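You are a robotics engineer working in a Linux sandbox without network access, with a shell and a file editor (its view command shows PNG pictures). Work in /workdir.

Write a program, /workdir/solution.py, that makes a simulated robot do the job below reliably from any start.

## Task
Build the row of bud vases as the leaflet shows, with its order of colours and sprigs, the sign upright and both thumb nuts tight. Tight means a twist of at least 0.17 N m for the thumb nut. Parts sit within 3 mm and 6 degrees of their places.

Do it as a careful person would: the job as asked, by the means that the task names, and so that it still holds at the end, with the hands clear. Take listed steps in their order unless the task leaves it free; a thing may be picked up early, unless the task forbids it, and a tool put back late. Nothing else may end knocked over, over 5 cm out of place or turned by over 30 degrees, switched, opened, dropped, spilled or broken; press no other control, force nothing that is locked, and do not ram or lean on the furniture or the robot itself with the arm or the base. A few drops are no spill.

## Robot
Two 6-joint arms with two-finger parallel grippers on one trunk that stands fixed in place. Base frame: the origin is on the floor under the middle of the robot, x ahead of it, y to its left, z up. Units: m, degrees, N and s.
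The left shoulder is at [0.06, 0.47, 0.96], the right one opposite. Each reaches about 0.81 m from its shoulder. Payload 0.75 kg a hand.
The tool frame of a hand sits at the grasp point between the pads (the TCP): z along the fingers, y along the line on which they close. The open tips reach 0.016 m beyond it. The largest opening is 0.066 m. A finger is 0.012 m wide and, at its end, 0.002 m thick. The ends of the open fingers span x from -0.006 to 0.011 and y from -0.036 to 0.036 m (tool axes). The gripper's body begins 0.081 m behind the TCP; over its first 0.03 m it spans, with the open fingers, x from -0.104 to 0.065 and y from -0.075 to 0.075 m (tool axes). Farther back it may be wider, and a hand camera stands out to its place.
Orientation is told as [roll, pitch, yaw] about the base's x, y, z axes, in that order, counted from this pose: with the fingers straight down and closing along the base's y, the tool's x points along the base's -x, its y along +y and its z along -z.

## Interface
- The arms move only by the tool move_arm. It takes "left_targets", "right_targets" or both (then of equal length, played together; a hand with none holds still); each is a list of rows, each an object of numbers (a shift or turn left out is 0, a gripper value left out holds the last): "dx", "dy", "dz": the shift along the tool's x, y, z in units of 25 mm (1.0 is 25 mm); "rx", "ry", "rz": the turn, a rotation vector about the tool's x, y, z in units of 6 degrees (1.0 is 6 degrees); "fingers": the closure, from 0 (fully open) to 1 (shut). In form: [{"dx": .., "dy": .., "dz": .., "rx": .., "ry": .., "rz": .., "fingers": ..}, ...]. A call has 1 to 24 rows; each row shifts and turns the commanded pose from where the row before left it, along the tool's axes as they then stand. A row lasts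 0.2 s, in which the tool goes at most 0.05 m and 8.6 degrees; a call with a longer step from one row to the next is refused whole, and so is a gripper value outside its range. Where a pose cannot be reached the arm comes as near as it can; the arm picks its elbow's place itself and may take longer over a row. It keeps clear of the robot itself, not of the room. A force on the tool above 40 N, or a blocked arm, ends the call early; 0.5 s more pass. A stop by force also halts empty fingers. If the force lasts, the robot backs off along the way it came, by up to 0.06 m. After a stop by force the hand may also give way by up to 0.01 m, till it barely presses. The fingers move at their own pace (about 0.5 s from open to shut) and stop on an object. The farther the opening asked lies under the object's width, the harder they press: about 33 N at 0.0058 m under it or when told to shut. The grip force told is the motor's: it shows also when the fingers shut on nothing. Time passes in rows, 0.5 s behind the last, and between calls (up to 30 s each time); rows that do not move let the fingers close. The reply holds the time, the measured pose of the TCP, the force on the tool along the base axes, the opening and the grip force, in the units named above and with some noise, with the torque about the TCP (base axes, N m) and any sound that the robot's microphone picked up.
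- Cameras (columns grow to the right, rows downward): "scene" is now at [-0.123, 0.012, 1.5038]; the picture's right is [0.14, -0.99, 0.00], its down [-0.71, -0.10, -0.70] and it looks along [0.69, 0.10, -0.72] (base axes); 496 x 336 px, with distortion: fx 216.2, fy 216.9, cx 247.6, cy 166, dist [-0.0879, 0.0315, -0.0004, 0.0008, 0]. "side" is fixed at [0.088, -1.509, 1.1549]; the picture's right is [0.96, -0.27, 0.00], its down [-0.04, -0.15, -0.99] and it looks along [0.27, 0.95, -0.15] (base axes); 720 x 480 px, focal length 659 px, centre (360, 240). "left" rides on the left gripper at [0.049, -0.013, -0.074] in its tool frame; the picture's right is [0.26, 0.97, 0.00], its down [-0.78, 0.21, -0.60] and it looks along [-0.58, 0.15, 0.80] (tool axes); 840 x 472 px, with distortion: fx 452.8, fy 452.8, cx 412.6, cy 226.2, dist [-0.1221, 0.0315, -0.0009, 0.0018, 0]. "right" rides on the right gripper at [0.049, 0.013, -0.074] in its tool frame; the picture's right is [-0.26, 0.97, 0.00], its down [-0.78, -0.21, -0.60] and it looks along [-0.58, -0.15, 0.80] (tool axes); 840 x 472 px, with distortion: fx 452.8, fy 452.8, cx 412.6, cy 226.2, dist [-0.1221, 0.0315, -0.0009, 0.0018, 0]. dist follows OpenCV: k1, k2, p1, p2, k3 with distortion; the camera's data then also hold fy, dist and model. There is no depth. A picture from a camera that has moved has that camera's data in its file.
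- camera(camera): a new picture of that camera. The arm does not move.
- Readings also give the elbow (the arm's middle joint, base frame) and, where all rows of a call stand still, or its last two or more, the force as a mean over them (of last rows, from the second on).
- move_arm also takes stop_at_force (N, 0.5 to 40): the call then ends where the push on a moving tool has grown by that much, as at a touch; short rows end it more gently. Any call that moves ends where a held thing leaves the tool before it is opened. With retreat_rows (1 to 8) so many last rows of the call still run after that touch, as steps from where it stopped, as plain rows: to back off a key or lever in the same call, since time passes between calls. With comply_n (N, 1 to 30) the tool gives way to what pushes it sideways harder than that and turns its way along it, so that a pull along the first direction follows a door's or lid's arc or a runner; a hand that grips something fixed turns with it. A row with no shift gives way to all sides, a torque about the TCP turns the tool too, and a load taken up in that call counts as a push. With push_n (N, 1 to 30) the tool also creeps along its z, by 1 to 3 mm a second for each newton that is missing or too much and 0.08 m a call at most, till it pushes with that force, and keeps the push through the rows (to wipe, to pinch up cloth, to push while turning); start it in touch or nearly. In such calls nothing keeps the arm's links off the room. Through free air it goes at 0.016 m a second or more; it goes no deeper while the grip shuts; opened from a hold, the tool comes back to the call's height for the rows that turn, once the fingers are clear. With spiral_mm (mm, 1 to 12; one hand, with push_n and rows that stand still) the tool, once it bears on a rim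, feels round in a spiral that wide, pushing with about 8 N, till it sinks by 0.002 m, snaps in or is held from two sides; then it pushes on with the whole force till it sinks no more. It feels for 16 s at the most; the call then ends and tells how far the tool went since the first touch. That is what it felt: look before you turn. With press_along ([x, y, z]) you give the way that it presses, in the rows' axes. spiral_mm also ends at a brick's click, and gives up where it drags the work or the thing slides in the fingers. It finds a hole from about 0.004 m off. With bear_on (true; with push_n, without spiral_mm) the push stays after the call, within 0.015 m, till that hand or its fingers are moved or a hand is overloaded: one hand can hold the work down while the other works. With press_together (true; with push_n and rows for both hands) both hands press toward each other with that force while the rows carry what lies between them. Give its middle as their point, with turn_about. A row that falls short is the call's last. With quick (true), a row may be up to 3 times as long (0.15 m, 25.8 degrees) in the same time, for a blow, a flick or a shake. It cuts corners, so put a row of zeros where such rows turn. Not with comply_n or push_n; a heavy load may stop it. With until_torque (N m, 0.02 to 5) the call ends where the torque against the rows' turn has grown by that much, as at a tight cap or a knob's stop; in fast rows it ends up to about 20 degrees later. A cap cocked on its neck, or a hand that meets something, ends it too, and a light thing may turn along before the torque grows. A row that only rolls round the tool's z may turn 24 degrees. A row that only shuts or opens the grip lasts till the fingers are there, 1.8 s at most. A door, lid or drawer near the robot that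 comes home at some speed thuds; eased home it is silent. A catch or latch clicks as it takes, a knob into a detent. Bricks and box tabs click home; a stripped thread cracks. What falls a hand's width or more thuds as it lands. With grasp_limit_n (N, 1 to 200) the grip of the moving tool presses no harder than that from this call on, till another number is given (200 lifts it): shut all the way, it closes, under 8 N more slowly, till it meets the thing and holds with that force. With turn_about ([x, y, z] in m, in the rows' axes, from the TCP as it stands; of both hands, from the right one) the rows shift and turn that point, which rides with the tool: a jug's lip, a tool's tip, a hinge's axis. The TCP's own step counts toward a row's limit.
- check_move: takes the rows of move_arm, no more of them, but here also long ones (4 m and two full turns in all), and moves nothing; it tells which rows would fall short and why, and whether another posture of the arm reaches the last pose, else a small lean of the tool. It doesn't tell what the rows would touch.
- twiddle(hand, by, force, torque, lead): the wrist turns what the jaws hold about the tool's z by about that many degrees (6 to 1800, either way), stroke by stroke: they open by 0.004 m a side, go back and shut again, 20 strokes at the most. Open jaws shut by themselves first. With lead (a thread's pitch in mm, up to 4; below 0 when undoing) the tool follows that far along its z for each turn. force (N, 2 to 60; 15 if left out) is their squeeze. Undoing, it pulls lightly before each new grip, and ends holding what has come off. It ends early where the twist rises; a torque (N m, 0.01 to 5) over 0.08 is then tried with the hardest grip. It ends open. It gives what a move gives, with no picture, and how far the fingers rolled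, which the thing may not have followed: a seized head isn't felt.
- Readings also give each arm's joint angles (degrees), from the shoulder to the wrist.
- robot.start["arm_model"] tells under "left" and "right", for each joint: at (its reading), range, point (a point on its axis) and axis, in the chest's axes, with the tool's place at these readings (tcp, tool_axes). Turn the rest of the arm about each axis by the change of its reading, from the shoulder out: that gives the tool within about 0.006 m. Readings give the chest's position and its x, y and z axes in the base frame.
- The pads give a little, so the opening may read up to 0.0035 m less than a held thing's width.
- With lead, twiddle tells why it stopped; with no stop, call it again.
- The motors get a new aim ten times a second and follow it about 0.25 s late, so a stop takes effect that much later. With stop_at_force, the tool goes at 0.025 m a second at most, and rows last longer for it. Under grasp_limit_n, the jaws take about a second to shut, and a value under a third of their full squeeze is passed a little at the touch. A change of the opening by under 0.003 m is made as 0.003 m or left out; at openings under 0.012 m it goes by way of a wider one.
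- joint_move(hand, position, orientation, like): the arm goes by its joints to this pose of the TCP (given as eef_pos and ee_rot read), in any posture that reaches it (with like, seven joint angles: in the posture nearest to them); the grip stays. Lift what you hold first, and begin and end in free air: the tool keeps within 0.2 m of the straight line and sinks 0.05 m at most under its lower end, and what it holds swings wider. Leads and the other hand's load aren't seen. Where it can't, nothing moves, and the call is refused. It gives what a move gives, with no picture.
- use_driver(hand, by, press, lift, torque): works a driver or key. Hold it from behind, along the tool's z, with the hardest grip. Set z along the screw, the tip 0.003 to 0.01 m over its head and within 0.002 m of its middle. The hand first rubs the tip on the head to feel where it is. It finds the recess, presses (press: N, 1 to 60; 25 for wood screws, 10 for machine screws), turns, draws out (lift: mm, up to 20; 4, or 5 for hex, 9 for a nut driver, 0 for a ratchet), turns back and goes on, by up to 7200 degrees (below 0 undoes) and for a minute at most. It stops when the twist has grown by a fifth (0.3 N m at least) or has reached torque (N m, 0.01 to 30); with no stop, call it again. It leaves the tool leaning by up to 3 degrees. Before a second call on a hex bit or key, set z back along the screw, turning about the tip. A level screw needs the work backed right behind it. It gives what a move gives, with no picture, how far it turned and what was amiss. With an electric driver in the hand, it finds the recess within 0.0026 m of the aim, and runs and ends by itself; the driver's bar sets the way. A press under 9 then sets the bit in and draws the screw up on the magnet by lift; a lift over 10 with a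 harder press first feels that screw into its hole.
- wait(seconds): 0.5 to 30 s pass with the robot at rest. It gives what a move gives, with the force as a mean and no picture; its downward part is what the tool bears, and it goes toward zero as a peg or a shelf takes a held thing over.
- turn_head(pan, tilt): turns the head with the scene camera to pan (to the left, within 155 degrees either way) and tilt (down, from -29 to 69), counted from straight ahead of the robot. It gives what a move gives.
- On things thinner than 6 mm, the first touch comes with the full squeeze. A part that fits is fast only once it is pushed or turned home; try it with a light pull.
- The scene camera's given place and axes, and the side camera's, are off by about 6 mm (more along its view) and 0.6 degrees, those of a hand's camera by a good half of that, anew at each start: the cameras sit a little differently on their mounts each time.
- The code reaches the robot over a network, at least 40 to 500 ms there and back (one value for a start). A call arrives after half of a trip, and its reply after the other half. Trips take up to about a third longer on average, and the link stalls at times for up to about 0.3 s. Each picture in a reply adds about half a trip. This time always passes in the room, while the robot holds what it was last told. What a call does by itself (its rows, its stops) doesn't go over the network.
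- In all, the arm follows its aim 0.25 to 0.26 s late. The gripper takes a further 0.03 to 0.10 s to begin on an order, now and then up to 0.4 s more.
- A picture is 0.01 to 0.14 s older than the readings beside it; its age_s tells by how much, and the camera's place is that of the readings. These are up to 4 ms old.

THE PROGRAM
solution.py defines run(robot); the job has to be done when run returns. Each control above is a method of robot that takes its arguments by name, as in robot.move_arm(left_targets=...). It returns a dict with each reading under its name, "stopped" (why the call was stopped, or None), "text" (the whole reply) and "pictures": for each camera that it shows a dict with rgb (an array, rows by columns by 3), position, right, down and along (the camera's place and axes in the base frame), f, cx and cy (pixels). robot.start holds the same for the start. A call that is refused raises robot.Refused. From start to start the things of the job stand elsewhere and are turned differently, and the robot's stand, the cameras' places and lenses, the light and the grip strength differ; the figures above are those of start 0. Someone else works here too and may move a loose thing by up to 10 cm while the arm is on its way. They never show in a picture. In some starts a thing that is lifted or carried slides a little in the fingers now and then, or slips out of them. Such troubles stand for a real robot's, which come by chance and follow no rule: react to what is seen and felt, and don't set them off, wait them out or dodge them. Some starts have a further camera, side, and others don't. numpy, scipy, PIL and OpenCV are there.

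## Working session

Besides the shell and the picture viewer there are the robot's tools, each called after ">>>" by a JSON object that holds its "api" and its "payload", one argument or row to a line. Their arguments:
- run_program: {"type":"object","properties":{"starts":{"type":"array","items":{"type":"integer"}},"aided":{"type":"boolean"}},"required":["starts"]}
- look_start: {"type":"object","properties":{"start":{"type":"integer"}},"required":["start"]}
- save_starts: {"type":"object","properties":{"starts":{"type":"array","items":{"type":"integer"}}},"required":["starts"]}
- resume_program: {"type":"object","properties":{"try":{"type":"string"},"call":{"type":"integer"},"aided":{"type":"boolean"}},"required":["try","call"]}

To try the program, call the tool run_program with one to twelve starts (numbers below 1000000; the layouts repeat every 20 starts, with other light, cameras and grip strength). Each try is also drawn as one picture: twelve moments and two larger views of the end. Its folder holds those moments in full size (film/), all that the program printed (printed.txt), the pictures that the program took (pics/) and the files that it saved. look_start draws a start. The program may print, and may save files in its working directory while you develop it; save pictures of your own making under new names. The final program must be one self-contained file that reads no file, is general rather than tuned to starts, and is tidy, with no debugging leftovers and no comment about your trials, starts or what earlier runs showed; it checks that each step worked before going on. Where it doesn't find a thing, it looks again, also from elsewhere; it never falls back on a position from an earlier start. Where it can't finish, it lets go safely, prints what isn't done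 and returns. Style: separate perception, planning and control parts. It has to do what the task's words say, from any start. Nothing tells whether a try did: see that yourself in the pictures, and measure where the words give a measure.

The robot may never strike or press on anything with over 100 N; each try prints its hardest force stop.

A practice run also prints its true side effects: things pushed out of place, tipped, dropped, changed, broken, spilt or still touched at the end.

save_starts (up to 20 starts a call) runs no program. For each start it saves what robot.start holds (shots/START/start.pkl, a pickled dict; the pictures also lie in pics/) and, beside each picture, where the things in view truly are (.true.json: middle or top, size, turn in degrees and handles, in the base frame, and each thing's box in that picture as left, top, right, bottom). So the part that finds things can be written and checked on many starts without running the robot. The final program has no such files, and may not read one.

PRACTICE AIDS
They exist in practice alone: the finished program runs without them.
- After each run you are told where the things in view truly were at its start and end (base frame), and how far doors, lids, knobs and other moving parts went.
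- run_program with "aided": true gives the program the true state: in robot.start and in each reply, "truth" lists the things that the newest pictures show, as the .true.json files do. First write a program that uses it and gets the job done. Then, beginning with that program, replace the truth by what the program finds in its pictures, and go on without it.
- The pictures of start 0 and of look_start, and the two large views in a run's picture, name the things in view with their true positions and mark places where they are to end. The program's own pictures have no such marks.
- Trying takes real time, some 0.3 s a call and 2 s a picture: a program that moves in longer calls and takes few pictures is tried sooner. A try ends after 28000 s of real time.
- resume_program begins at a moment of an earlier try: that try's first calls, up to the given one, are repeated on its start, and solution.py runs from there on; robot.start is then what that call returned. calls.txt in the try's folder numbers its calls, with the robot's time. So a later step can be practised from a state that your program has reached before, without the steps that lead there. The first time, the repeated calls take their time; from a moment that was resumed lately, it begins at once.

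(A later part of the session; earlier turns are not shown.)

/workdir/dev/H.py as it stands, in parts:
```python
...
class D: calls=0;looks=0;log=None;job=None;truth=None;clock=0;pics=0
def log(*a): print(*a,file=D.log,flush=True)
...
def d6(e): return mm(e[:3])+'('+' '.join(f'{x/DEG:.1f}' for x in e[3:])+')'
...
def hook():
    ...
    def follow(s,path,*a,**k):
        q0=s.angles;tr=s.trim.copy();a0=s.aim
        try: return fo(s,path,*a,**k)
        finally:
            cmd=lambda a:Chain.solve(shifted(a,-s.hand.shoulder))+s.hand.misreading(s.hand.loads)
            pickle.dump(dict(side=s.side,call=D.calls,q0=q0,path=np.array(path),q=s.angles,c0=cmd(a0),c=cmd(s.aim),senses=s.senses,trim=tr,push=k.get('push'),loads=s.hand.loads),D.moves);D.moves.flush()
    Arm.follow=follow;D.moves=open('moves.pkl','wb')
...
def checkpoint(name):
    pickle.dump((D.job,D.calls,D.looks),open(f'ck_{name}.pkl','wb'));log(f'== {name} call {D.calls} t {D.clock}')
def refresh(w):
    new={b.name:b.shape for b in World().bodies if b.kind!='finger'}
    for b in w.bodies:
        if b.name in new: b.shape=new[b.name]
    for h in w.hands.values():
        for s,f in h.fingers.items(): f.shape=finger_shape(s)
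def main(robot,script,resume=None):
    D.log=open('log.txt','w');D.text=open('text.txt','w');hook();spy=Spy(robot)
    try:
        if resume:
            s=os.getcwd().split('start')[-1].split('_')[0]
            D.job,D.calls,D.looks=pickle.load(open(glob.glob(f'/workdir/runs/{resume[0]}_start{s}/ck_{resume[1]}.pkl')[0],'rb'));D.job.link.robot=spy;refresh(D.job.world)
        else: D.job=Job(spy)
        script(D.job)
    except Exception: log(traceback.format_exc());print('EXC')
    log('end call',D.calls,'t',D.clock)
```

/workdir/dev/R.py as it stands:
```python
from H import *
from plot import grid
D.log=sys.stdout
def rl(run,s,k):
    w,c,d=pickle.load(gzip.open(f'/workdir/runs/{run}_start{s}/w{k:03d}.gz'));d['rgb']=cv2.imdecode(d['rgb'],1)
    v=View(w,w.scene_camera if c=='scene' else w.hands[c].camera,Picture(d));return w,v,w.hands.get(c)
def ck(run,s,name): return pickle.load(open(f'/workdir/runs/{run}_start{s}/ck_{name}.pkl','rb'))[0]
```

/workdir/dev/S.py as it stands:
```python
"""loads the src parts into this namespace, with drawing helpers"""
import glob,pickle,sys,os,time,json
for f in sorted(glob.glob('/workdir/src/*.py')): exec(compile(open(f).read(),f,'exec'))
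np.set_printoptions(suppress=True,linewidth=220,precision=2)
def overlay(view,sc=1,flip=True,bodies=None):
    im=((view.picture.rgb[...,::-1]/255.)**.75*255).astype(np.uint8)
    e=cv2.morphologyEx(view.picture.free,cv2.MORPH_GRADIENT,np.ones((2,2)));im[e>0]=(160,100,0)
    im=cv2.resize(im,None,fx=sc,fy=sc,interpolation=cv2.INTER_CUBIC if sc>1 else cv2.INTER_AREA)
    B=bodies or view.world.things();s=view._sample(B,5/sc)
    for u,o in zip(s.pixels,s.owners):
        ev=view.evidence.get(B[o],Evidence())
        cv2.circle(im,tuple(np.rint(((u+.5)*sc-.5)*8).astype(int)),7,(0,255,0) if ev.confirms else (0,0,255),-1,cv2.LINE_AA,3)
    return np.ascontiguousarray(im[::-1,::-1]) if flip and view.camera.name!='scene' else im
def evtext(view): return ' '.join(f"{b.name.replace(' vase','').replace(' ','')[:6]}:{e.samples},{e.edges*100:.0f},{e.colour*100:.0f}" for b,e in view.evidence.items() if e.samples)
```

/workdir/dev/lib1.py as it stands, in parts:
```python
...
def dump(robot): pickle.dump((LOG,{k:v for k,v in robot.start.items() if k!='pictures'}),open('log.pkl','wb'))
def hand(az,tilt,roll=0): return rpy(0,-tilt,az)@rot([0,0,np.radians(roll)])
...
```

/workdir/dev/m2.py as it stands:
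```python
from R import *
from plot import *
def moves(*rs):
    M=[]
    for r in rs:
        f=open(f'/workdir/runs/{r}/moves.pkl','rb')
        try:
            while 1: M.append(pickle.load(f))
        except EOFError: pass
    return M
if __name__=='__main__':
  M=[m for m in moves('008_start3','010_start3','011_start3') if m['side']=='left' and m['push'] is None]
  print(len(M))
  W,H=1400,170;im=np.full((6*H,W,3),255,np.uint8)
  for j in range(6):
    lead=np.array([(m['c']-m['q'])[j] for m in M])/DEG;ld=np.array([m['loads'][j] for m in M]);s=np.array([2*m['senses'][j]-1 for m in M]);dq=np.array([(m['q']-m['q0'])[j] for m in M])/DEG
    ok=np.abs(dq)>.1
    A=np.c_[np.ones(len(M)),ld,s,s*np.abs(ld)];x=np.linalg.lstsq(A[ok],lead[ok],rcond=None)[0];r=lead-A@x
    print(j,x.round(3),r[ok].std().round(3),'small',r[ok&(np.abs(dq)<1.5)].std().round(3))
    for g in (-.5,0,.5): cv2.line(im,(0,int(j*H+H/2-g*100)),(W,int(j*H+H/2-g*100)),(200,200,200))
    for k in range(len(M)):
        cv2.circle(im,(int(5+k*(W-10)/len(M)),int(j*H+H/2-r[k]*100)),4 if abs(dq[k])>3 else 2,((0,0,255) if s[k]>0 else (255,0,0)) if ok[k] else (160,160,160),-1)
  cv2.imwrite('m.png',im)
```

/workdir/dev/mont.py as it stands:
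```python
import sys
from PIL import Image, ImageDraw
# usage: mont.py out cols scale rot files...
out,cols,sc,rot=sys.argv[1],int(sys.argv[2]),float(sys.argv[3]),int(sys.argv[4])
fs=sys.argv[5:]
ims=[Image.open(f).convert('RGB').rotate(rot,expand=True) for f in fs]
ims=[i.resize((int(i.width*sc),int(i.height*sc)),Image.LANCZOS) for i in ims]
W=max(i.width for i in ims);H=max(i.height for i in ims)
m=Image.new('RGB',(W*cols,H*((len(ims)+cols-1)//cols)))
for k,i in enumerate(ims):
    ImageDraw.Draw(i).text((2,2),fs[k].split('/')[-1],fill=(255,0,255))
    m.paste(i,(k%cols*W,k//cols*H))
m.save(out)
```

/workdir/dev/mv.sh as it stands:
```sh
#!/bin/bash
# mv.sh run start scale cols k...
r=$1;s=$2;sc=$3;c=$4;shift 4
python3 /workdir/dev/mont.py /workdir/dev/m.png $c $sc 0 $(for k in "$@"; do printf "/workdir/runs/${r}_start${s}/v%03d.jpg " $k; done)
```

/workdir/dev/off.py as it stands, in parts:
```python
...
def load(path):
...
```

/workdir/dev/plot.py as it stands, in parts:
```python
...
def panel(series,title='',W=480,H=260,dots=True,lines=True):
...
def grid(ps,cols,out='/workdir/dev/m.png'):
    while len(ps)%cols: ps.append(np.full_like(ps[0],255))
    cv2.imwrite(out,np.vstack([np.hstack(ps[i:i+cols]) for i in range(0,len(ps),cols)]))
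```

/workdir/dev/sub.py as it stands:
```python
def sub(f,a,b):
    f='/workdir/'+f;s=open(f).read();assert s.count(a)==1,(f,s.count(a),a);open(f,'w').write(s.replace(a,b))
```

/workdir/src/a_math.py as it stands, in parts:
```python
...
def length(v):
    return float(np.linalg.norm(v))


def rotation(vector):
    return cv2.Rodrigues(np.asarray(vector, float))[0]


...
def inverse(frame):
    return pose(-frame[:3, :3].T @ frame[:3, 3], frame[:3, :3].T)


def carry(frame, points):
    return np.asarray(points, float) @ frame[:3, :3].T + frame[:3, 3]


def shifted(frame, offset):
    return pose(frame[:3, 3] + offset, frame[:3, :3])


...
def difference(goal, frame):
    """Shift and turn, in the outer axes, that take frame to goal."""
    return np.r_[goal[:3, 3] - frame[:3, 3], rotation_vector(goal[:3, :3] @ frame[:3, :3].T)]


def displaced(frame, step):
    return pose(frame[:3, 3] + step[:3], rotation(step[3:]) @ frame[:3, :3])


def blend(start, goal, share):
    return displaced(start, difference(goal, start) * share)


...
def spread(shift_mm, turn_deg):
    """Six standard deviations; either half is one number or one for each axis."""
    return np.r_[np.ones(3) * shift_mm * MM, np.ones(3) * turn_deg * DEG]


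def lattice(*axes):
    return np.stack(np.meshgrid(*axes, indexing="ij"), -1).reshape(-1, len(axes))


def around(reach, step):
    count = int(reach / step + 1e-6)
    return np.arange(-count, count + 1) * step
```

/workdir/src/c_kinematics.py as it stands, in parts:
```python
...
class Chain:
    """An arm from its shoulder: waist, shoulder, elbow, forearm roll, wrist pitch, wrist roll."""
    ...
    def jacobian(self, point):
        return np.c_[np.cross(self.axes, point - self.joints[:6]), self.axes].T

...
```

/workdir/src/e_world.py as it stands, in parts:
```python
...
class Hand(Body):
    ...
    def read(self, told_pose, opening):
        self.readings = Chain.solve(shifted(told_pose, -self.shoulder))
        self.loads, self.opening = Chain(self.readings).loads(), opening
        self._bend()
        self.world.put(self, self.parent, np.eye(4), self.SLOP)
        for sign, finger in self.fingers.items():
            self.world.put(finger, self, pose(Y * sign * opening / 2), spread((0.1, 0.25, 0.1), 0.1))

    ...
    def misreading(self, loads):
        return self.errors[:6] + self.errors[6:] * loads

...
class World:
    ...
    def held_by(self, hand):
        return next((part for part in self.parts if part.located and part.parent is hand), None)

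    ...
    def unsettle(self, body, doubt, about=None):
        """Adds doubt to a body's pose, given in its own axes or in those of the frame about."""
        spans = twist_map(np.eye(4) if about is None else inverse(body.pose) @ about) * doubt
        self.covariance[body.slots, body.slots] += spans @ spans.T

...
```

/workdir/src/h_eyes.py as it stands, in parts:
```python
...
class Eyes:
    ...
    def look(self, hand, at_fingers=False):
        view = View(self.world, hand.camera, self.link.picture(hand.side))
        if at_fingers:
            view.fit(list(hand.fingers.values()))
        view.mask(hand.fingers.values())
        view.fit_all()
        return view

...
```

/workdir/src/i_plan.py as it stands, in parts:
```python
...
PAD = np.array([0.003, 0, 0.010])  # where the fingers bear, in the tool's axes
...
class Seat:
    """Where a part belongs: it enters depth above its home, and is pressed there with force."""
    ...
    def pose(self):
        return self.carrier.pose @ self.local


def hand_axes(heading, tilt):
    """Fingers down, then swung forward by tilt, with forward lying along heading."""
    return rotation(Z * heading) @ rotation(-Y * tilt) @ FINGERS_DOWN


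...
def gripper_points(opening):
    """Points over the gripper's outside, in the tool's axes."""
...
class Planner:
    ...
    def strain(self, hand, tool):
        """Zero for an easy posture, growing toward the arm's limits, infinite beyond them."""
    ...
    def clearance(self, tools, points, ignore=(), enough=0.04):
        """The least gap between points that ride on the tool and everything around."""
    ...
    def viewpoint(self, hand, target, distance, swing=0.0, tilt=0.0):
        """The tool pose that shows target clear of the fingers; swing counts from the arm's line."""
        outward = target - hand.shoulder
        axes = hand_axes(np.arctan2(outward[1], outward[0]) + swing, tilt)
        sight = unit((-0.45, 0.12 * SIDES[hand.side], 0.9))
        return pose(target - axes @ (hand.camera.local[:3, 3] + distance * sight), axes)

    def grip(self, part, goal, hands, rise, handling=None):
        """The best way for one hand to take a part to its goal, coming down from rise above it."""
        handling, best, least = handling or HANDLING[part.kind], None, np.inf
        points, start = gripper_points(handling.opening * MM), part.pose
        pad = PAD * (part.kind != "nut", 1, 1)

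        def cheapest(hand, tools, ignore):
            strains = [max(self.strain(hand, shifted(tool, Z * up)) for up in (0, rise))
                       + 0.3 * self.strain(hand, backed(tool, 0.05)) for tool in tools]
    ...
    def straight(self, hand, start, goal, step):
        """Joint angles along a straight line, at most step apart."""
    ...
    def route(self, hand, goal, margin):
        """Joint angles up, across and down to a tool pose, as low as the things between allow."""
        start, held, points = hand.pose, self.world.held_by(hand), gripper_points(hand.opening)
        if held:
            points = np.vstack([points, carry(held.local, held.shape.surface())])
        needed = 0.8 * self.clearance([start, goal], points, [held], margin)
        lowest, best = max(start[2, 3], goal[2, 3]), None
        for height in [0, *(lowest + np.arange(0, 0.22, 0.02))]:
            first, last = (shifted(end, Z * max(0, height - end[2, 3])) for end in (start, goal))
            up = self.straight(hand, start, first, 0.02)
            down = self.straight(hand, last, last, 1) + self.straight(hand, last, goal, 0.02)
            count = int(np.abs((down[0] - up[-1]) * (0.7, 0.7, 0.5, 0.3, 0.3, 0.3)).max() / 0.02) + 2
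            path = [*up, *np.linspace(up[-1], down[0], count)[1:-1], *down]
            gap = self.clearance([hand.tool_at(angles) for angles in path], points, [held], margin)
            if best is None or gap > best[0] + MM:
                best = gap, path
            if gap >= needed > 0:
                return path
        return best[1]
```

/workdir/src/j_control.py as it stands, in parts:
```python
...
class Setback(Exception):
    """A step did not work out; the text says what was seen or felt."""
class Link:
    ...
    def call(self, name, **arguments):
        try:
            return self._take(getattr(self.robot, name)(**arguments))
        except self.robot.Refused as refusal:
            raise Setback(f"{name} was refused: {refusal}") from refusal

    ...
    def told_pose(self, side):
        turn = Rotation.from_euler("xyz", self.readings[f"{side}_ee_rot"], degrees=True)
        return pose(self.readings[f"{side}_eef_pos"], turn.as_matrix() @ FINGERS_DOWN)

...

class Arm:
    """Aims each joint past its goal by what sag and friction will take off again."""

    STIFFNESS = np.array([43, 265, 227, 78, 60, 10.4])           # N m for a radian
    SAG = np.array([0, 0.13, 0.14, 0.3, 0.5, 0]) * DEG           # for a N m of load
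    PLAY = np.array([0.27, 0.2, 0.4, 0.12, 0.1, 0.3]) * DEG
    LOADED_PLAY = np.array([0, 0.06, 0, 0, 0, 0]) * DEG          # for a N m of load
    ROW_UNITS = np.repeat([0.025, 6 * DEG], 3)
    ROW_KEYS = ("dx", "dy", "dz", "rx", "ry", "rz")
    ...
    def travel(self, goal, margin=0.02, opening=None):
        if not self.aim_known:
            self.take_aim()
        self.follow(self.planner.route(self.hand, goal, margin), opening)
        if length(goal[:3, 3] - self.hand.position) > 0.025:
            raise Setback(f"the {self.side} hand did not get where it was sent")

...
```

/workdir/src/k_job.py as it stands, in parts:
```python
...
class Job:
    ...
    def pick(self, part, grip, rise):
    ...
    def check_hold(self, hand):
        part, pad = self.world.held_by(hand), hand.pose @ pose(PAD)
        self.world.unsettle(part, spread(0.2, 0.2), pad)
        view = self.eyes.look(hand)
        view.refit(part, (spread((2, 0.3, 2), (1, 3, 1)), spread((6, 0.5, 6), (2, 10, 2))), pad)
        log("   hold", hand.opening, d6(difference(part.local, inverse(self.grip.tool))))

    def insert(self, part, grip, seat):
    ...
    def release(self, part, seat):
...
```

View /workdir/dev/m.png

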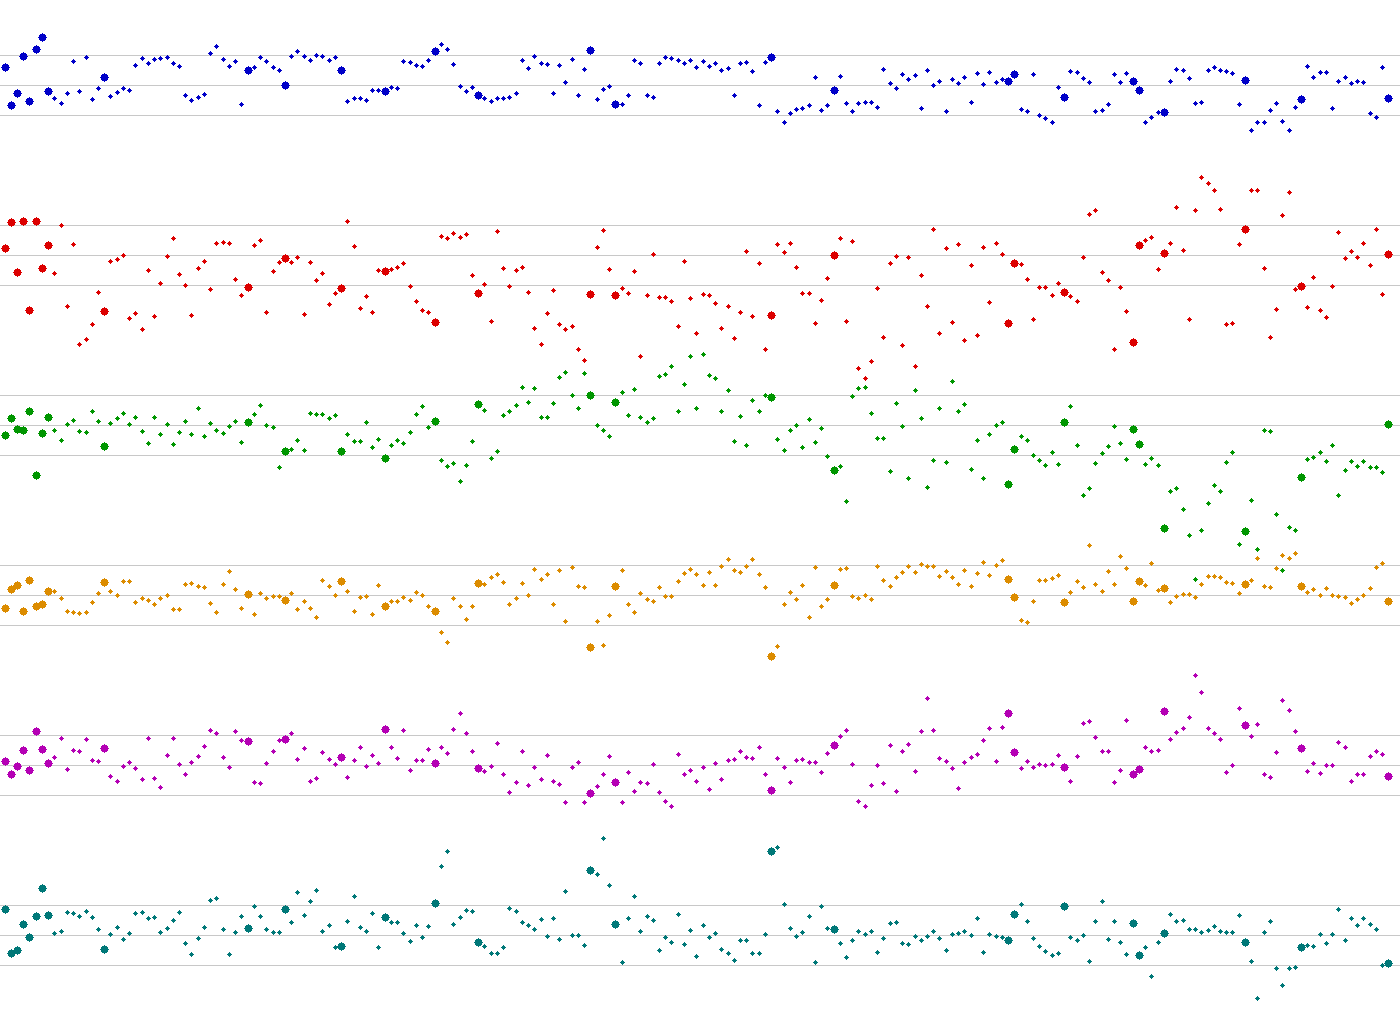

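```bash
cd /workdir; cat > solution.py <<'E'
import sys; sys.path.insert(0,'/workdir/dev')
from H import *
def script(j):
    w=j.world;L=w.hands['left'];a=j.use(L)
    a.travel(pose((.47,.05,.88),hand_axes(-50*DEG,25*DEG)))
    out={}
    def go(name,rows,n,**k):
        o=out[name]=[]
        for i in range(n):
            r=j.link.call('move_arm',left_targets=rows,**k);o.append((L.readings.copy(),j.link.told_pose('left'),r['clock']))
    z={'dz':0}
    go('round',[{'dz':-.4},z,{'dz':.4},z],20)
    go('zero',[z]*4,15)
    go('odd',[{'dz':-.4,'dx':.0432,'rx':.0432},z]+[{'dz':.4/3,'dx':-.0144,'rx':-.0144}]*3+[z],20)
    go('slow',[{'dz':-.4},z]+[{'dz':.04}]*10+[z],20)
    go('stop',[{'dz':-.4},z,{'dz':.4},z],15,stop_at_force=39)
    o=out['joint']=[];A=a.aim
    for i in range(15):
        turn = Rotation.from_matrix(A[:3, :3] @ FINGERS_DOWN).as_euler("xyz", degrees=True)
        j.link.call("joint_move", hand='left', position=A[:3, 3].tolist(),orientation=turn.tolist(), like=j.link.readings["left_joint angles"])
        r=j.link.call('move_arm',left_targets=[{'dz':-.4},z,{'dz':.4},z]);o.append((L.readings.copy(),j.link.told_pose('left'),r['clock']))
    pickle.dump((out,A),open('rep.pkl','wb'))
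def run(robot): main(robot,script,('008','survey'))
E
```

```text
(no output)
```

>>> {"api": "resume_program", "payload": {
  "try": "008_start3",
  "call": 34
}}

```text
start 3: the program ran to its end; ended at 374 s after 124 calls; force stops 0; side effects: none; picture: runs/012_start3/film.png
truly, at the start (base frame, m): vase stand base middle [0.457, 0.022, 0.761], turned -90.0 degrees; square post middle [0.492, -0.243, 0.799], turned -90.0 degrees; square post middle [0.492, -0.323, 0.799], turned -90.0 degrees; red bud vase middle [0.582, 0.277, 0.796], turned -90.0 degrees; money plant sprig middle [0.656, -0.235, 0.835], turned -90.0 degrees; orange bud vase middle [0.497, 0.277, 0.796], turned -40.0 degrees; yellow silk flower middle [0.58, -0.231, 0.824], turned -90.0 degrees; white bud vase middle [0.582, 0.342, 0.796], turned 10.0 degrees; money plant sprig middle [0.656, -0.295, 0.835], turned -90.0 degrees; green bud vase middle [0.497, 0.407, 0.796], turned 60.0 degrees; yellow silk flower middle [0.58, -0.291, 0.824], turned -90.0 degrees; blue bud vase middle [0.582, 0.407, 0.796], turned 110.0 degrees; money plant sprig middle [0.656, -0.355, 0.835], turned -90.0 degrees; purple bud vase middle [0.497, 0.342, 0.796], turned 160.0 degrees; yellow silk flower middle [0.58, -0.351, 0.824], turned -90.0 degrees; neck rail middle [0.587, 0.022, 0.768], turned -90.0 degrees
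truly, at the end (base frame, m): vase stand base middle [0.457, 0.022, 0.761], turned -90.0 degrees; square post middle [0.492, -0.243, 0.799], turned -90.0 degrees; square post middle [0.492, -0.323, 0.799], turned -90.0 degrees; red bud vase middle [0.582, 0.277, 0.796], turned -90.0 degrees; money plant sprig middle [0.656, -0.235, 0.835], turned -90.0 degrees; orange bud vase middle [0.497, 0.277, 0.796], turned -40.0 degrees; yellow silk flower middle [0.58, -0.231, 0.824], turned -90.0 degrees; white bud vase middle [0.582, 0.342, 0.796], turned 10.0 degrees; money plant sprig middle [0.656, -0.295, 0.835], turned -90.0 degrees; green bud vase middle [0.497, 0.407, 0.796], turned 60.0 degrees; yellow silk flower middle [0.58, -0.291, 0.824], turned -90.0 degrees; blue bud vase middle [0.582, 0.407, 0.796], turned 110.0 degrees; money plant sprig middle [0.656, -0.355, 0.835], turned -90.0 degrees; purple bud vase middle [0.497, 0.342, 0.796], turned 160.0 degrees; yellow silk flower middle [0.58, -0.351, 0.824], turned -90.0 degrees; neck rail middle [0.587, 0.022, 0.768], turned -90.0 degrees
```

```bash
cd /workdir; cat > dev/m4.py <<'E'
from m2 import *
out,A=pickle.load(open(f'/workdir/runs/{sys.argv[1]}/rep.pkl','rb'))
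Q=np.array([o[0] for v in out.values() for o in v]);Q=(Q-Q[0])/DEG
P=np.array([difference(o[1],A) for v in out.values() for o in v])/spread(1,1)
Rz=rotation(Z*46*DEG);P=np.c_[P[:,:3]@Rz.T,P[:,3:]@Rz.T]
cut=np.cumsum([0]+[len(v) for v in out.values()]);print({k:round((v[-1][2]-v[0][2])/(len(v)-1),1) for k,v in out.items()})
ps=[]
for j in range(6):
    for nm,V in (('q',Q),('cart',P)): ps.append(panel([(np.arange(a,b),V[a:b,j]) for a,b in zip(cut,cut[1:])],f'{nm}{j}',640,150))
grid(ps,2)
for k,a,b in zip(out,cut,cut[1:]): print(k,P[a:b].std(0),Q[a:b].std(0))
E
cd dev; python3 m4.py 012_start3; cat ../runs/012_start3/log.txt | cut -c1-200 | tail -3
```

```text
{'round': 1.8, 'zero': 1.8, 'odd': 2.2, 'slow': 3.6, 'stop': 2.2, 'joint': 2.9}
round [0.83 0.23 0.91 0.01 0.12 0.05] [0.03 0.17 0.26 0.05 0.18 0.11]
zero [0.28 0.11 0.14 0.01 0.05 0.  ] [0.01 0.04 0.05 0.01 0.06 0.01]
odd [0.62 0.19 1.23 0.01 0.08 0.04] [0.02 0.09 0.26 0.03 0.22 0.06]
slow [0.54 0.16 0.49 0.01 0.1  0.  ] [0.02 0.06 0.15 0.02 0.13 0.03]
stop [0.81 0.18 0.71 0.01 0.07 0.05] [0.02 0.18 0.24 0.04 0.11 0.08]
joint [0.47 0.17 0.52 0.03 0.11 0.04] [0.03 0.08 0.17 0.06 0.17 0.09]
end call 158 t 373.9
```

View /workdir/dev/m.png

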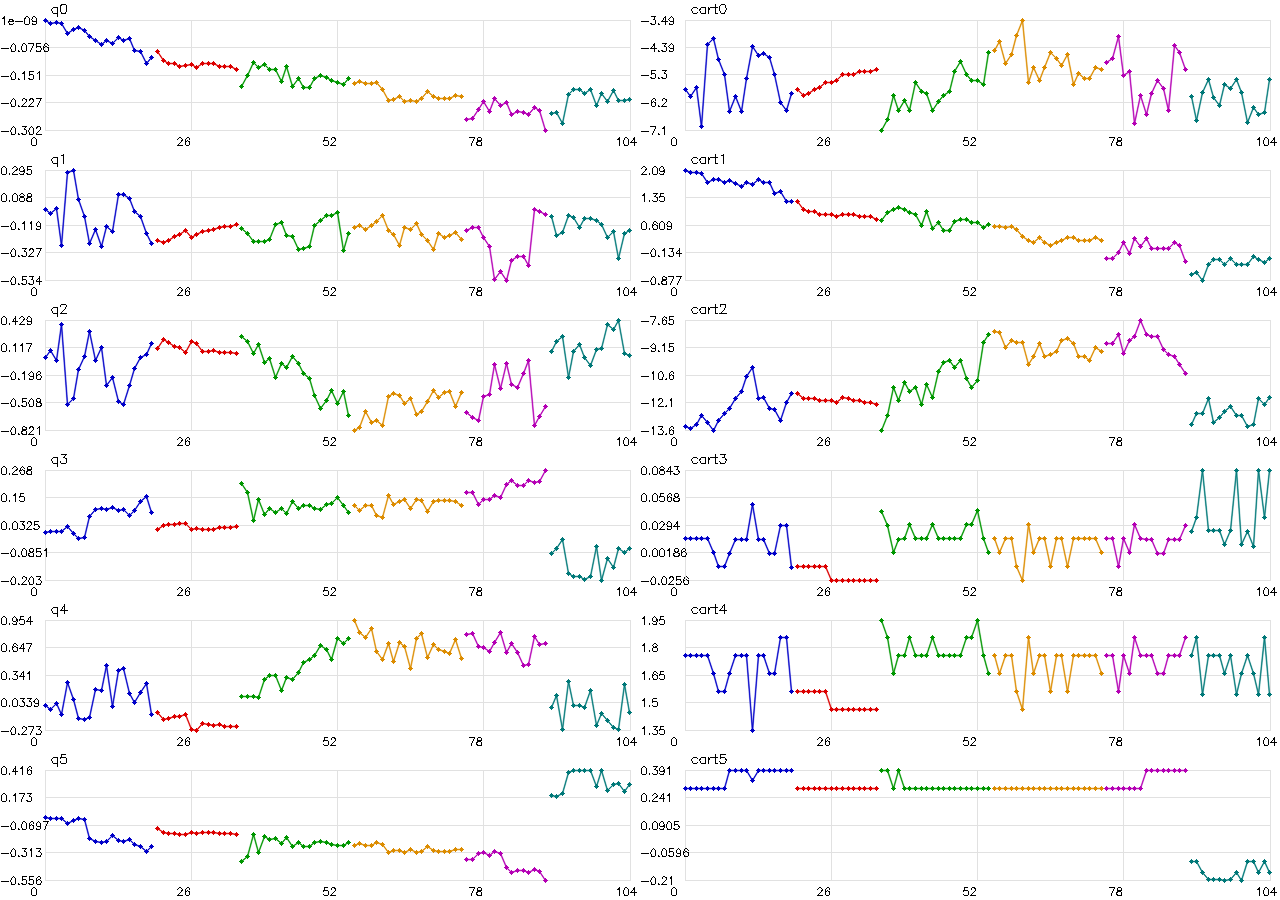

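```bash
cd /workdir; cat > solution.py <<'E'
import sys; sys.path.insert(0,'/workdir/dev')
from H import *
def script(j):
    w=j.world;L=w.hands['left'];a=j.use(L)
    a.travel(pose((.47,.05,.88),hand_axes(-50*DEG,25*DEG)))
    out={};u=np.array([.7,.7,-.4])/25
    row=lambda s:dict(zip(('dx','dy','dz'),(u*s).tolist()))
    def go(name,rows,n=16,**k):
        o=out[name]=[]
        j.link.call('move_arm',left_targets=[row(-30),row(0),row(7),row(7)])
        for i in range(n):
            r=j.link.call('move_arm',left_targets=rows,**k);o.append((L.readings.copy(),j.link.told_pose('left'),r['clock']))
    go('1',[row(1)])
    go('1z',[row(1),row(0)])
    go('4',[row(.25)]*4)
    go('12',[row(1/12)]*12)
    go('24',[row(1/24)]*24)
    go('stop',[row(.25)]*4,stop_at_force=39)
    go('quick',[row(1)],quick=True)
    pickle.dump((out,a.aim),open('rep.pkl','wb'))
def run(robot): main(robot,script,('008','survey'))
E
cat > dev/m5.py <<'E'
from m2 import *
out,A=pickle.load(open(f'/workdir/runs/{sys.argv[1]}/rep.pkl','rb'))
u=np.array([.7,.7,-.4])*MM
P=np.array([difference(o[1],A@pose(u*(i-15))) for v in out.values() for i,o in enumerate(v)])/spread(1,1)
Rz=rotation(Z*46*DEG);P=np.c_[P[:,:3]@Rz.T,P[:,3:]@Rz.T]
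cut=np.cumsum([0]+[len(v) for v in out.values()]);print({k:round((v[-1][2]-v[0][2])/(len(v)-1),1) for k,v in out.items()})
grid([panel([(np.arange(a,b),P[a:b,j]) for a,b in zip(cut,cut[1:])],f'{j}',1100,170) for j in range(3)],1)
for k,a,b in zip(out,cut,cut[1:]): print(k,P[a:b].std(0),np.diff(P[a:b],axis=0).std(0))
E
```

```text
(no output)
```

>>> {"api": "resume_program", "payload": {
  "try": "008_start3",
  "call": 34
}}

```text
start 3: the program ran to its end; ended at 396 s after 123 calls; force stops 0; side effects: none; picture: runs/013_start3/film.png
truly, at the start (base frame, m): vase stand base middle [0.457, 0.022, 0.761], turned -90.0 degrees; square post middle [0.492, -0.243, 0.799], turned -90.0 degrees; square post middle [0.492, -0.323, 0.799], turned -90.0 degrees; red bud vase middle [0.582, 0.277, 0.796], turned -90.0 degrees; money plant sprig middle [0.656, -0.235, 0.835], turned -90.0 degrees; orange bud vase middle [0.497, 0.277, 0.796], turned -40.0 degrees; yellow silk flower middle [0.58, -0.231, 0.824], turned -90.0 degrees; white bud vase middle [0.582, 0.342, 0.796], turned 10.0 degrees; money plant sprig middle [0.656, -0.295, 0.835], turned -90.0 degrees; green bud vase middle [0.497, 0.407, 0.796], turned 60.0 degrees; yellow silk flower middle [0.58, -0.291, 0.824], turned -90.0 degrees; blue bud vase middle [0.582, 0.407, 0.796], turned 110.0 degrees; money plant sprig middle [0.656, -0.355, 0.835], turned -90.0 degrees; purple bud vase middle [0.497, 0.342, 0.796], turned 160.0 degrees; yellow silk flower middle [0.58, -0.351, 0.824], turned -90.0 degrees; neck rail middle [0.587, 0.022, 0.768], turned -90.0 degrees
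truly, at the end (base frame, m): vase stand base middle [0.457, 0.022, 0.761], turned -90.0 degrees; square post middle [0.492, -0.243, 0.799], turned -90.0 degrees; square post middle [0.492, -0.323, 0.799], turned -90.0 degrees; red bud vase middle [0.582, 0.277, 0.796], turned -90.0 degrees; money plant sprig middle [0.656, -0.235, 0.835], turned -90.0 degrees; orange bud vase middle [0.497, 0.277, 0.796], turned -40.0 degrees; yellow silk flower middle [0.58, -0.231, 0.824], turned -90.0 degrees; white bud vase middle [0.582, 0.342, 0.796], turned 10.0 degrees; money plant sprig middle [0.656, -0.295, 0.835], turned -90.0 degrees; green bud vase middle [0.497, 0.407, 0.796], turned 60.0 degrees; yellow silk flower middle [0.58, -0.291, 0.824], turned -90.0 degrees; blue bud vase middle [0.582, 0.407, 0.796], turned 110.0 degrees; money plant sprig middle [0.656, -0.355, 0.835], turned -90.0 degrees; purple bud vase middle [0.497, 0.342, 0.796], turned 160.0 degrees; yellow silk flower middle [0.58, -0.351, 0.824], turned -90.0 degrees; neck rail middle [0.587, 0.022, 0.768], turned -90.0 degrees
```

```bash
cd /workdir/dev; python3 m5.py 013_start3
```

```text
{'1': 1.1, '1z': 1.4, '4': 1.8, '12': 3.4, '24': 5.8, 'stop': 1.8, 'quick': 1.2}
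1 [0.42 0.5  1.01 0.04 0.05 0.05] [0.5  0.43 0.55 0.03 0.05 0.05]
1z [0.38 0.53 0.59 0.04 0.05 0.02] [0.5  0.58 0.44 0.03 0.06 0.01]
4 [0.61 0.45 0.47 0.05 0.06 0.03] [0.56 0.43 0.62 0.02 0.08 0.03]
12 [0.95 2.59 2.47 0.04 0.05 0.04] [0.6  0.46 0.94 0.05 0.07 0.04]
24 [3.44 2.97 1.75 0.02 0.21 0.05] [0.15 0.14 0.25 0.02 0.05 0.03]
stop [0.47 0.64 0.41 0.05 0.03 0.03] [0.48 0.49 0.46 0.03 0.02 0.05]
quick [0.48 0.68 0.45 0.04 0.04 0.03] [0.5  0.53 0.41 0.03 0.03 0.05]
```

View /workdir/dev/m.png

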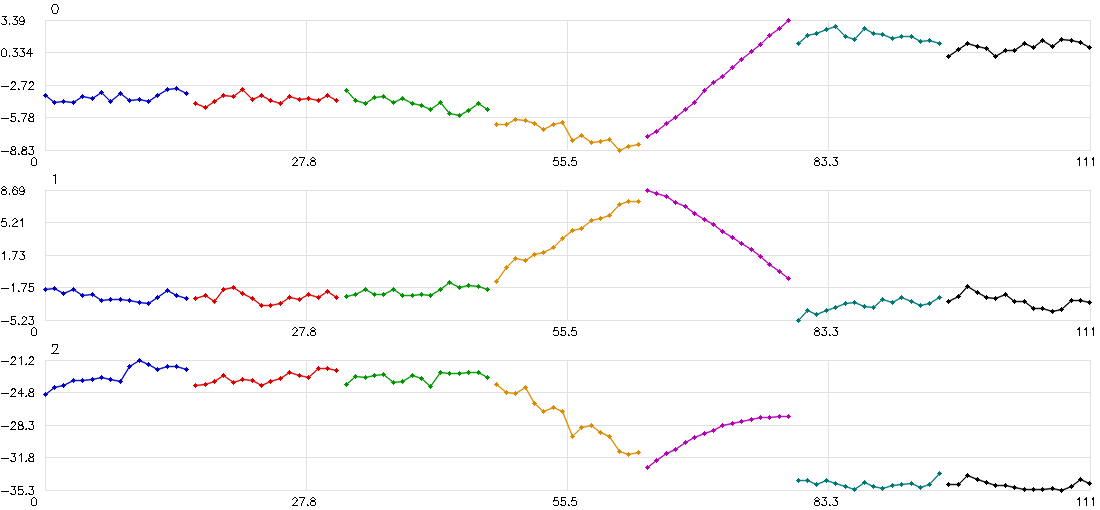

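```bash
cd /workdir
python3 - <<'E'
import sys;sys.path.insert(0,'dev')
from sub import sub
s=open('src/j_control.py').read()
a=s.index('class Arm:')
new='''class Lead:
    """How far each joint must be aimed past its goal against sag and friction, learnt as it moves."""

    # Degrees for each joint: fixed, for a N m of load, for the way it moves, and for both together.
    USUAL = np.array([[0, 0, 0.28, 0], [0, -0.13, 0.2, 0.06], [0, -0.14, 0.38, 0],
                      [0, -0.3, 0.12, 0], [0, -0.5, 0.12, 0], [0, 0, 0.28, 0]])
    DOUBT = np.array([[0.05, 0, 0.06, 0], [0.15, 0.02, 0.1, 0.01], [0.15, 0.03, 0.1, 0.01],
                      [0.05, 0.2, 0.05, 0.1], [0.05, 0.2, 0.05, 0.1], [0.1, 0, 0.1, 0]])

    def __init__(self):
        self.weights = self.USUAL.copy()
        self.covariances = np.array([np.diag(row ** 2) for row in self.DOUBT])

    def predict(self, loads, senses):
        return (self.weights * self._terms(loads, senses)).sum(1) * DEG

    def learn(self, loads, senses, misses, noise):
        self.loosen(0.03)
        for k in np.flatnonzero(senses):
            terms = self._terms(loads, senses)[k]
            share = self.covariances[k] @ terms
            gain = share / (terms @ share + noise ** 2)
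            self.weights[k] += gain * np.clip(misses[k] / DEG, -0.8, 0.8)
            self.covariances[k] -= np.outer(gain, share)

    def loosen(self, degrees):
        self.covariances[:, 0, 0] += degrees ** 2

    @staticmethod
    def _terms(loads, senses):
        return np.c_[np.ones(6), loads, senses, senses * np.abs(loads)]


class Arm:
    STIFFNESS = np.array([43, 265, 227, 78, 60, 10.4])  # N m for a radian
    ROW_UNITS = spread(25, 6)
    ROW_GRAIN = spread(0.1, 0.1)
    ROW_KEYS = ("dx", "dy", "dz", "rx", "ry", "rz")
    ROWS_A_CALL = 24

    def __init__(self, link, planner, hand):
        self.link, self.planner, self.hand, self.side = link, planner, hand, hand.side
        self.aim = link.told_pose(self.side)
        self.aim_known = False
        self.lead = Lead()

    @property
    def angles(self):
        return self.hand.chain.angles

    def travel(self, goal, margin=0.02, opening=None):
        if not self.aim_known:
            self.take_aim()
        path = self.planner.route(self.hand, goal, margin)
        if path is None:
            raise Setback(f"the {self.side} hand has no clear way")
        self.follow(path, opening)
        if length(goal[:3, 3] - self.hand.position) > 0.025:
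            raise Setback(f"the {self.side} hand did not get where it was sent")

    def slide(self, goal, step=0.01, **options):
        self.follow(self.planner.straight(self.hand, self.hand.pose, goal, step), **options)

    def settle(self, goal, tolerance, points=(PAD,), tries=6):
        """Nudges the hand till points given in its axes are within tolerance of their places."""
        for _ in range(tries):
            misses = carry(goal, points) - carry(self.hand.pose, points)
            if np.linalg.norm(misses * (1, 1, 0.6), axis=1).max() < tolerance:
                return
            self.slide(goal)

    def follow(self, path, opening=None, push=None):
        """Drives through true joint angles; push, a force on the work, marks a move in touch."""
        aims, last, senses = [], self.angles, np.zeros(6)
        for angles in path:
            steps = angles - last
            moved = np.abs(steps) > 0.04 * DEG
            senses, last = np.where(moved, np.sign(steps), senses), np.where(moved, angles, last)
            aims.append(self._aim_for(angles, senses, push))
        self._send(aims + aims[-1:], opening)
        if push is None:
            noise = 0.13 + 0.05 * np.abs(steps).max() / DEG
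            self.lead.learn(self.hand.loads, senses, path[-1] - self.angles, noise)

    def relax(self):
        """Aims so that the hand stays where it is and presses on nothing."""
        self._send([self._aim_for(self.angles)])

    def set_fingers(self, opening, force=None):
        options = {} if force is None else {"grasp_limit_n": force}
        self._send([self.aim] * (2 if force is None else 5), opening, **options)

    def take_aim(self):
        """Rows count on from the robot's own aim, which only a move to a named pose tells."""
        aim = self._aim_for(self.angles)
        turn = Rotation.from_matrix(aim[:3, :3] @ FINGERS_DOWN).as_euler("xyz", degrees=True)
        self.link.call("joint_move", hand=self.side, position=aim[:3, 3].tolist(),
                       orientation=turn.tolist(), like=self.link.readings[f"{self.side}_joint angles"])
        self.aim, self.aim_known = aim, True

    def guess_aim(self):
        self.aim, self.aim_known = self._aim_for(self.angles), False

    def _aim_for(self, angles, senses=np.zeros(6), push=None):
        chain = Chain(angles)
        loads = Chain(angles - self.hand.errors[:6]).loads()
        lead = self.lead.predict(loads, senses)
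        if push is not None:
            lead += push @ chain.jacobian(carry(chain.tool, PAD))[:3] / self.STIFFNESS
        return shifted(Chain(angles - self.hand.misreading(loads) + lead).tool, self.hand.shoulder)

    def _send(self, aims, opening=None, **options):
        rows = []
        for aim in aims:
            start, gap = self.aim, difference(aim, self.aim)
            count = int(max(length(gap[:3]) / 0.048, length(gap[3:]) / (8.2 * DEG))) + 1
            for k in range(count):
                step = difference(inverse(self.aim) @ blend(start, aim, (k + 1) / count), np.eye(4))
                step = np.rint(step / self.ROW_GRAIN) * self.ROW_GRAIN
                rows.append(dict(zip(self.ROW_KEYS, (step / self.ROW_UNITS).round(7).tolist())))
                self.aim = self.aim @ displaced(np.eye(4), step)
        if opening is not None:
            rows[0]["fingers"] = float(np.clip(1 - opening / FULL_OPENING, 0, 1))
        for first in range(0, len(rows), self.ROWS_A_CALL):
            targets = {f"{self.side}_targets": rows[first:first + self.ROWS_A_CALL]}
            stopped = self.link.call("move_arm", **targets, **options)["stopped"]
            if stopped:
                self.guess_aim()
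                raise Setback(f"the {self.side} arm was stopped: {stopped}")


'''
open('src/j_control.py','w').write(s[:a]+new)
sub('src/i_plan.py','        return best[1]\n','        return best[1] if best[0] > 0 else None\n')
sub('src/i_plan.py','''    def grip(self, part''','''    def viewpoint_near(self, hand, target, distance, swing=0, tilt=20):
        """The reachable, clear viewpoint that differs least from the one asked for, in degrees."""
        changes = lattice(np.arange(0, 0.3, 0.02), around(60, 15), around(45, 15))
        for farther, swung, tilted in changes[np.argsort(np.abs(changes) @ (500, 1, 1))]:
            tool = self.viewpoint(hand, target, distance + farther, (swing + swung) * DEG, (tilt + tilted) * DEG)
            if self.strain(hand, tool) < 3 and self.clearance([tool], gripper_points(FULL_OPENING)) > 0.018:
                return tool
        return None

    def grip(self, part''')
sub('dev/H.py',"q0=s.angles;tr=s.trim.copy();a0=s.aim","q0=s.angles;tr=s.lead.weights.copy();a0=s.aim;se=np.zeros(6);last=q0\n        for p in path: mv=np.abs(p-last)>.04*DEG;se=np.where(mv,np.sign(p-last),se);last=np.where(mv,p,last)\n        held=s.hand.world.held_by(s.hand)")
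sub('dev/H.py',"senses=s.senses,","senses=se,held=held and held.kind,")
sub('dev/H.py',";refresh(D.job.world)",";refresh(D.job.world)\n            for a in D.job.arms.values():\n                if not hasattr(a,'lead'): a.lead=Lead();a.aim_known=False")
E
cat > solution.py <<'E'
import sys; sys.path.insert(0,'/workdir/dev')
from H import *
def seat(c,x,y,z,d,f,lean=0): return Seat(c,pose(np.array([x,y,z])*MM,rotation(-Y*lean*DEG)),d*MM,f)
def script(j):
    w=j.world;L=w.hands['left'];a=j.arms[L];R=w.hands['right'];b=j.arms[R]
    s=seat(w.base,ROW_X,0,88.5,20.5,5)
    j.insert(w.rail,j.grip,s);j.release(w.rail,s)
    j.use(R)
    for t,d,sw,tl in ((w.base.at(-31,0,35),.16,15,30),(w.base.at(-31,0,35),.16,35,30),(w.base.at(12,-177,100),.12,0,60),(w.nuts[0].at(0,0,8),.12,0,45)):
        b.travel(j.planner.viewpoint_near(R,t[:3,3],d,sw,tl),opening=.06)
        w.unsettle(w.sign,spread(1,(1,3,1)));j.eyes.look(R)
        log('sign',d6(difference(w.sign.local,pose((-.031,0,.015)))),'rail',d6(difference(w.rail.local,s.local)))
    checkpoint('railed')
    n=w.nuts[0];s=seat(w.posts[1],0,0,99,1,2)
    j.grip=g=j.planner.grip(n,s.pose,[R],.03);j.pick(n,g,.03)
    b.travel(shifted(s.pose@g.turn,Z*.02)@inverse(n.local));j.check_hold(R);checkpoint('nut')
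def run(robot): main(robot,script,('010','over'))
E
```

```text
(no output)
```

>>> {"api": "resume_program", "payload": {
  "try": "010_start3",
  "call": 378
}}

```text
start 3: the program ran to its end; ended at 908 s after 47 calls; force stops 0; side effects: vr knob0 is still touched; picture: runs/014_start3/film.png
truly, at the start (base frame, m): vase stand base middle [0.457, 0.022, 0.761], turned -90.0 degrees; square post middle [0.492, -0.243, 0.799], turned -90.0 degrees; square post middle [0.492, -0.323, 0.799], turned -90.0 degrees; red bud vase middle [0.582, 0.277, 0.796], turned -90.0 degrees; money plant sprig middle [0.656, -0.235, 0.835], turned -90.0 degrees; orange bud vase middle [0.497, 0.277, 0.796], turned -40.0 degrees; yellow silk flower middle [0.58, -0.231, 0.824], turned -90.0 degrees; white bud vase middle [0.582, 0.342, 0.796], turned 10.0 degrees; money plant sprig middle [0.656, -0.295, 0.835], turned -90.0 degrees; green bud vase middle [0.497, 0.407, 0.796], turned 60.0 degrees; yellow silk flower middle [0.58, -0.291, 0.824], turned -90.0 degrees; blue bud vase middle [0.582, 0.407, 0.796], turned 110.0 degrees; money plant sprig middle [0.656, -0.355, 0.835], turned -90.0 degrees; purple bud vase middle [0.497, 0.342, 0.796], turned 160.0 degrees; yellow silk flower middle [0.58, -0.351, 0.824], turned -90.0 degrees; neck rail middle [0.587, 0.022, 0.768], turned -90.0 degrees
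truly, at the end (base frame, m): vase stand base middle [0.458, 0.022, 0.761], turned -90.0 degrees; square post middle [0.469, 0.199, 0.805], turned 90.0 degrees; square post middle [0.47, -0.155, 0.805], turned -90.0 degrees; red bud vase middle [0.469, 0.158, 0.811], turned -131.0 degrees; money plant sprig middle [0.656, -0.235, 0.835], turned -90.0 degrees; orange bud vase middle [0.47, 0.104, 0.811], turned -57.0 degrees; yellow silk flower middle [0.58, -0.23, 0.824], turned -90.0 degrees; white bud vase middle [0.47, 0.049, 0.811], turned -36.0 degrees; money plant sprig middle [0.656, -0.295, 0.835], turned -90.0 degrees; green bud vase middle [0.47, -0.005, 0.811], turned 51.0 degrees; yellow silk flower middle [0.58, -0.29, 0.824], turned -90.0 degrees; blue bud vase middle [0.471, -0.059, 0.811], turned 82.0 degrees; money plant sprig middle [0.656, -0.355, 0.835], turned -90.0 degrees; purple bud vase middle [0.47, -0.112, 0.811], turned -172.0 degrees; yellow silk flower middle [0.58, -0.35, 0.824], turned -90.0 degrees; neck rail middle [0.471, 0.023, 0.843], turned -90.0 degrees
```

```bash
cd /workdir; cat runs/014_start3/log.txt | uniq | cut -c1-200
```

```text
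  v77 #381 l sign:31,62,22
   hold 0.0372 (-0.3 -0.8 -0.9)(0.5 0.0 -0.0)
   at (0.3 -0.5 23.7) (-0.6 -0.5 25.1)
   at (0.1 0.3 21.2) (-0.3 0.3 19.9)
   at (-0.0 -0.0 16.7) (0.4 -0.0 17.9)
   at (-0.8 1.4 13.4) (-2.0 1.4 9.5)
   at (0.6 0.7 7.5) (-0.4 0.7 5.4)
   at (-0.6 1.1 2.8) (0.6 1.1 1.1)
   at (1.1 -0.2 0.9) (1.1 -0.2 1.8)
   at (0.8 0.9 1.6) (-0.4 0.9 1.2)
  v78 #396 l 
   hold 0.0372 (-0.5 -0.9 -1.1)(0.6 -0.3 -0.0)
   at (1.2 1.1 0.7) (-0.0 1.1 0.5)
  v79 #400 l sign:41,53,30
   released (1.5 0.3 0.2)(-0.1 0.1 -0.0) Evidence(samples=227, edges=0.7855886900940622, colour=0.7657906180250328)
  v80 #406 r tray:49,81,29
sign (-0.0 -1.5 0.1)(0.0 -0.5 -0.2) rail (1.5 0.8 0.5)(-0.0 0.1 -0.1)
  v81 #408 r post:48,82,26
sign (0.2 -1.5 0.2)(0.0 -1.3 -0.3) rail (1.5 0.8 0.5)(-0.0 0.1 -0.1)
  v82 #411 r base:40,55,27 orang:20,74,18
sign (0.8 -1.2 -0.2)(0.3 -1.6 0.5) rail (1.6 0.8 0.5)(-0.0 0.0 -0.0)
  v83 #414 r 
sign (0.8 -1.2 -0.2)(0.3 -1.6 0.5) rail (1.6 0.8 0.5)(-0.0 0.0 -0.0)
== railed call 414 t 885.4
  v84 #416 r 
  v85 #419 r 
  v86 #421 r 
   hold 0.0222 (-0.1 -0.7 -1.2)(-0.6 5.2 0.2)
  v87 #423 r base:16,28,50
   hold 0.0222 (-0.1 -0.6 -1.2)(-0.9 5.6 0.2)
  v88 #425 r 
   hold 0.0219 (-0.1 -0.5 -1.2)(-1.1 5.8 0.2)
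== nut call 425 t 906.7
end call 425 t 906.7
```

```bash
cd /workdir; dev/mv.sh 014 3 .8 2 80 82 83 85 87 88
```

```text
(no output)
```

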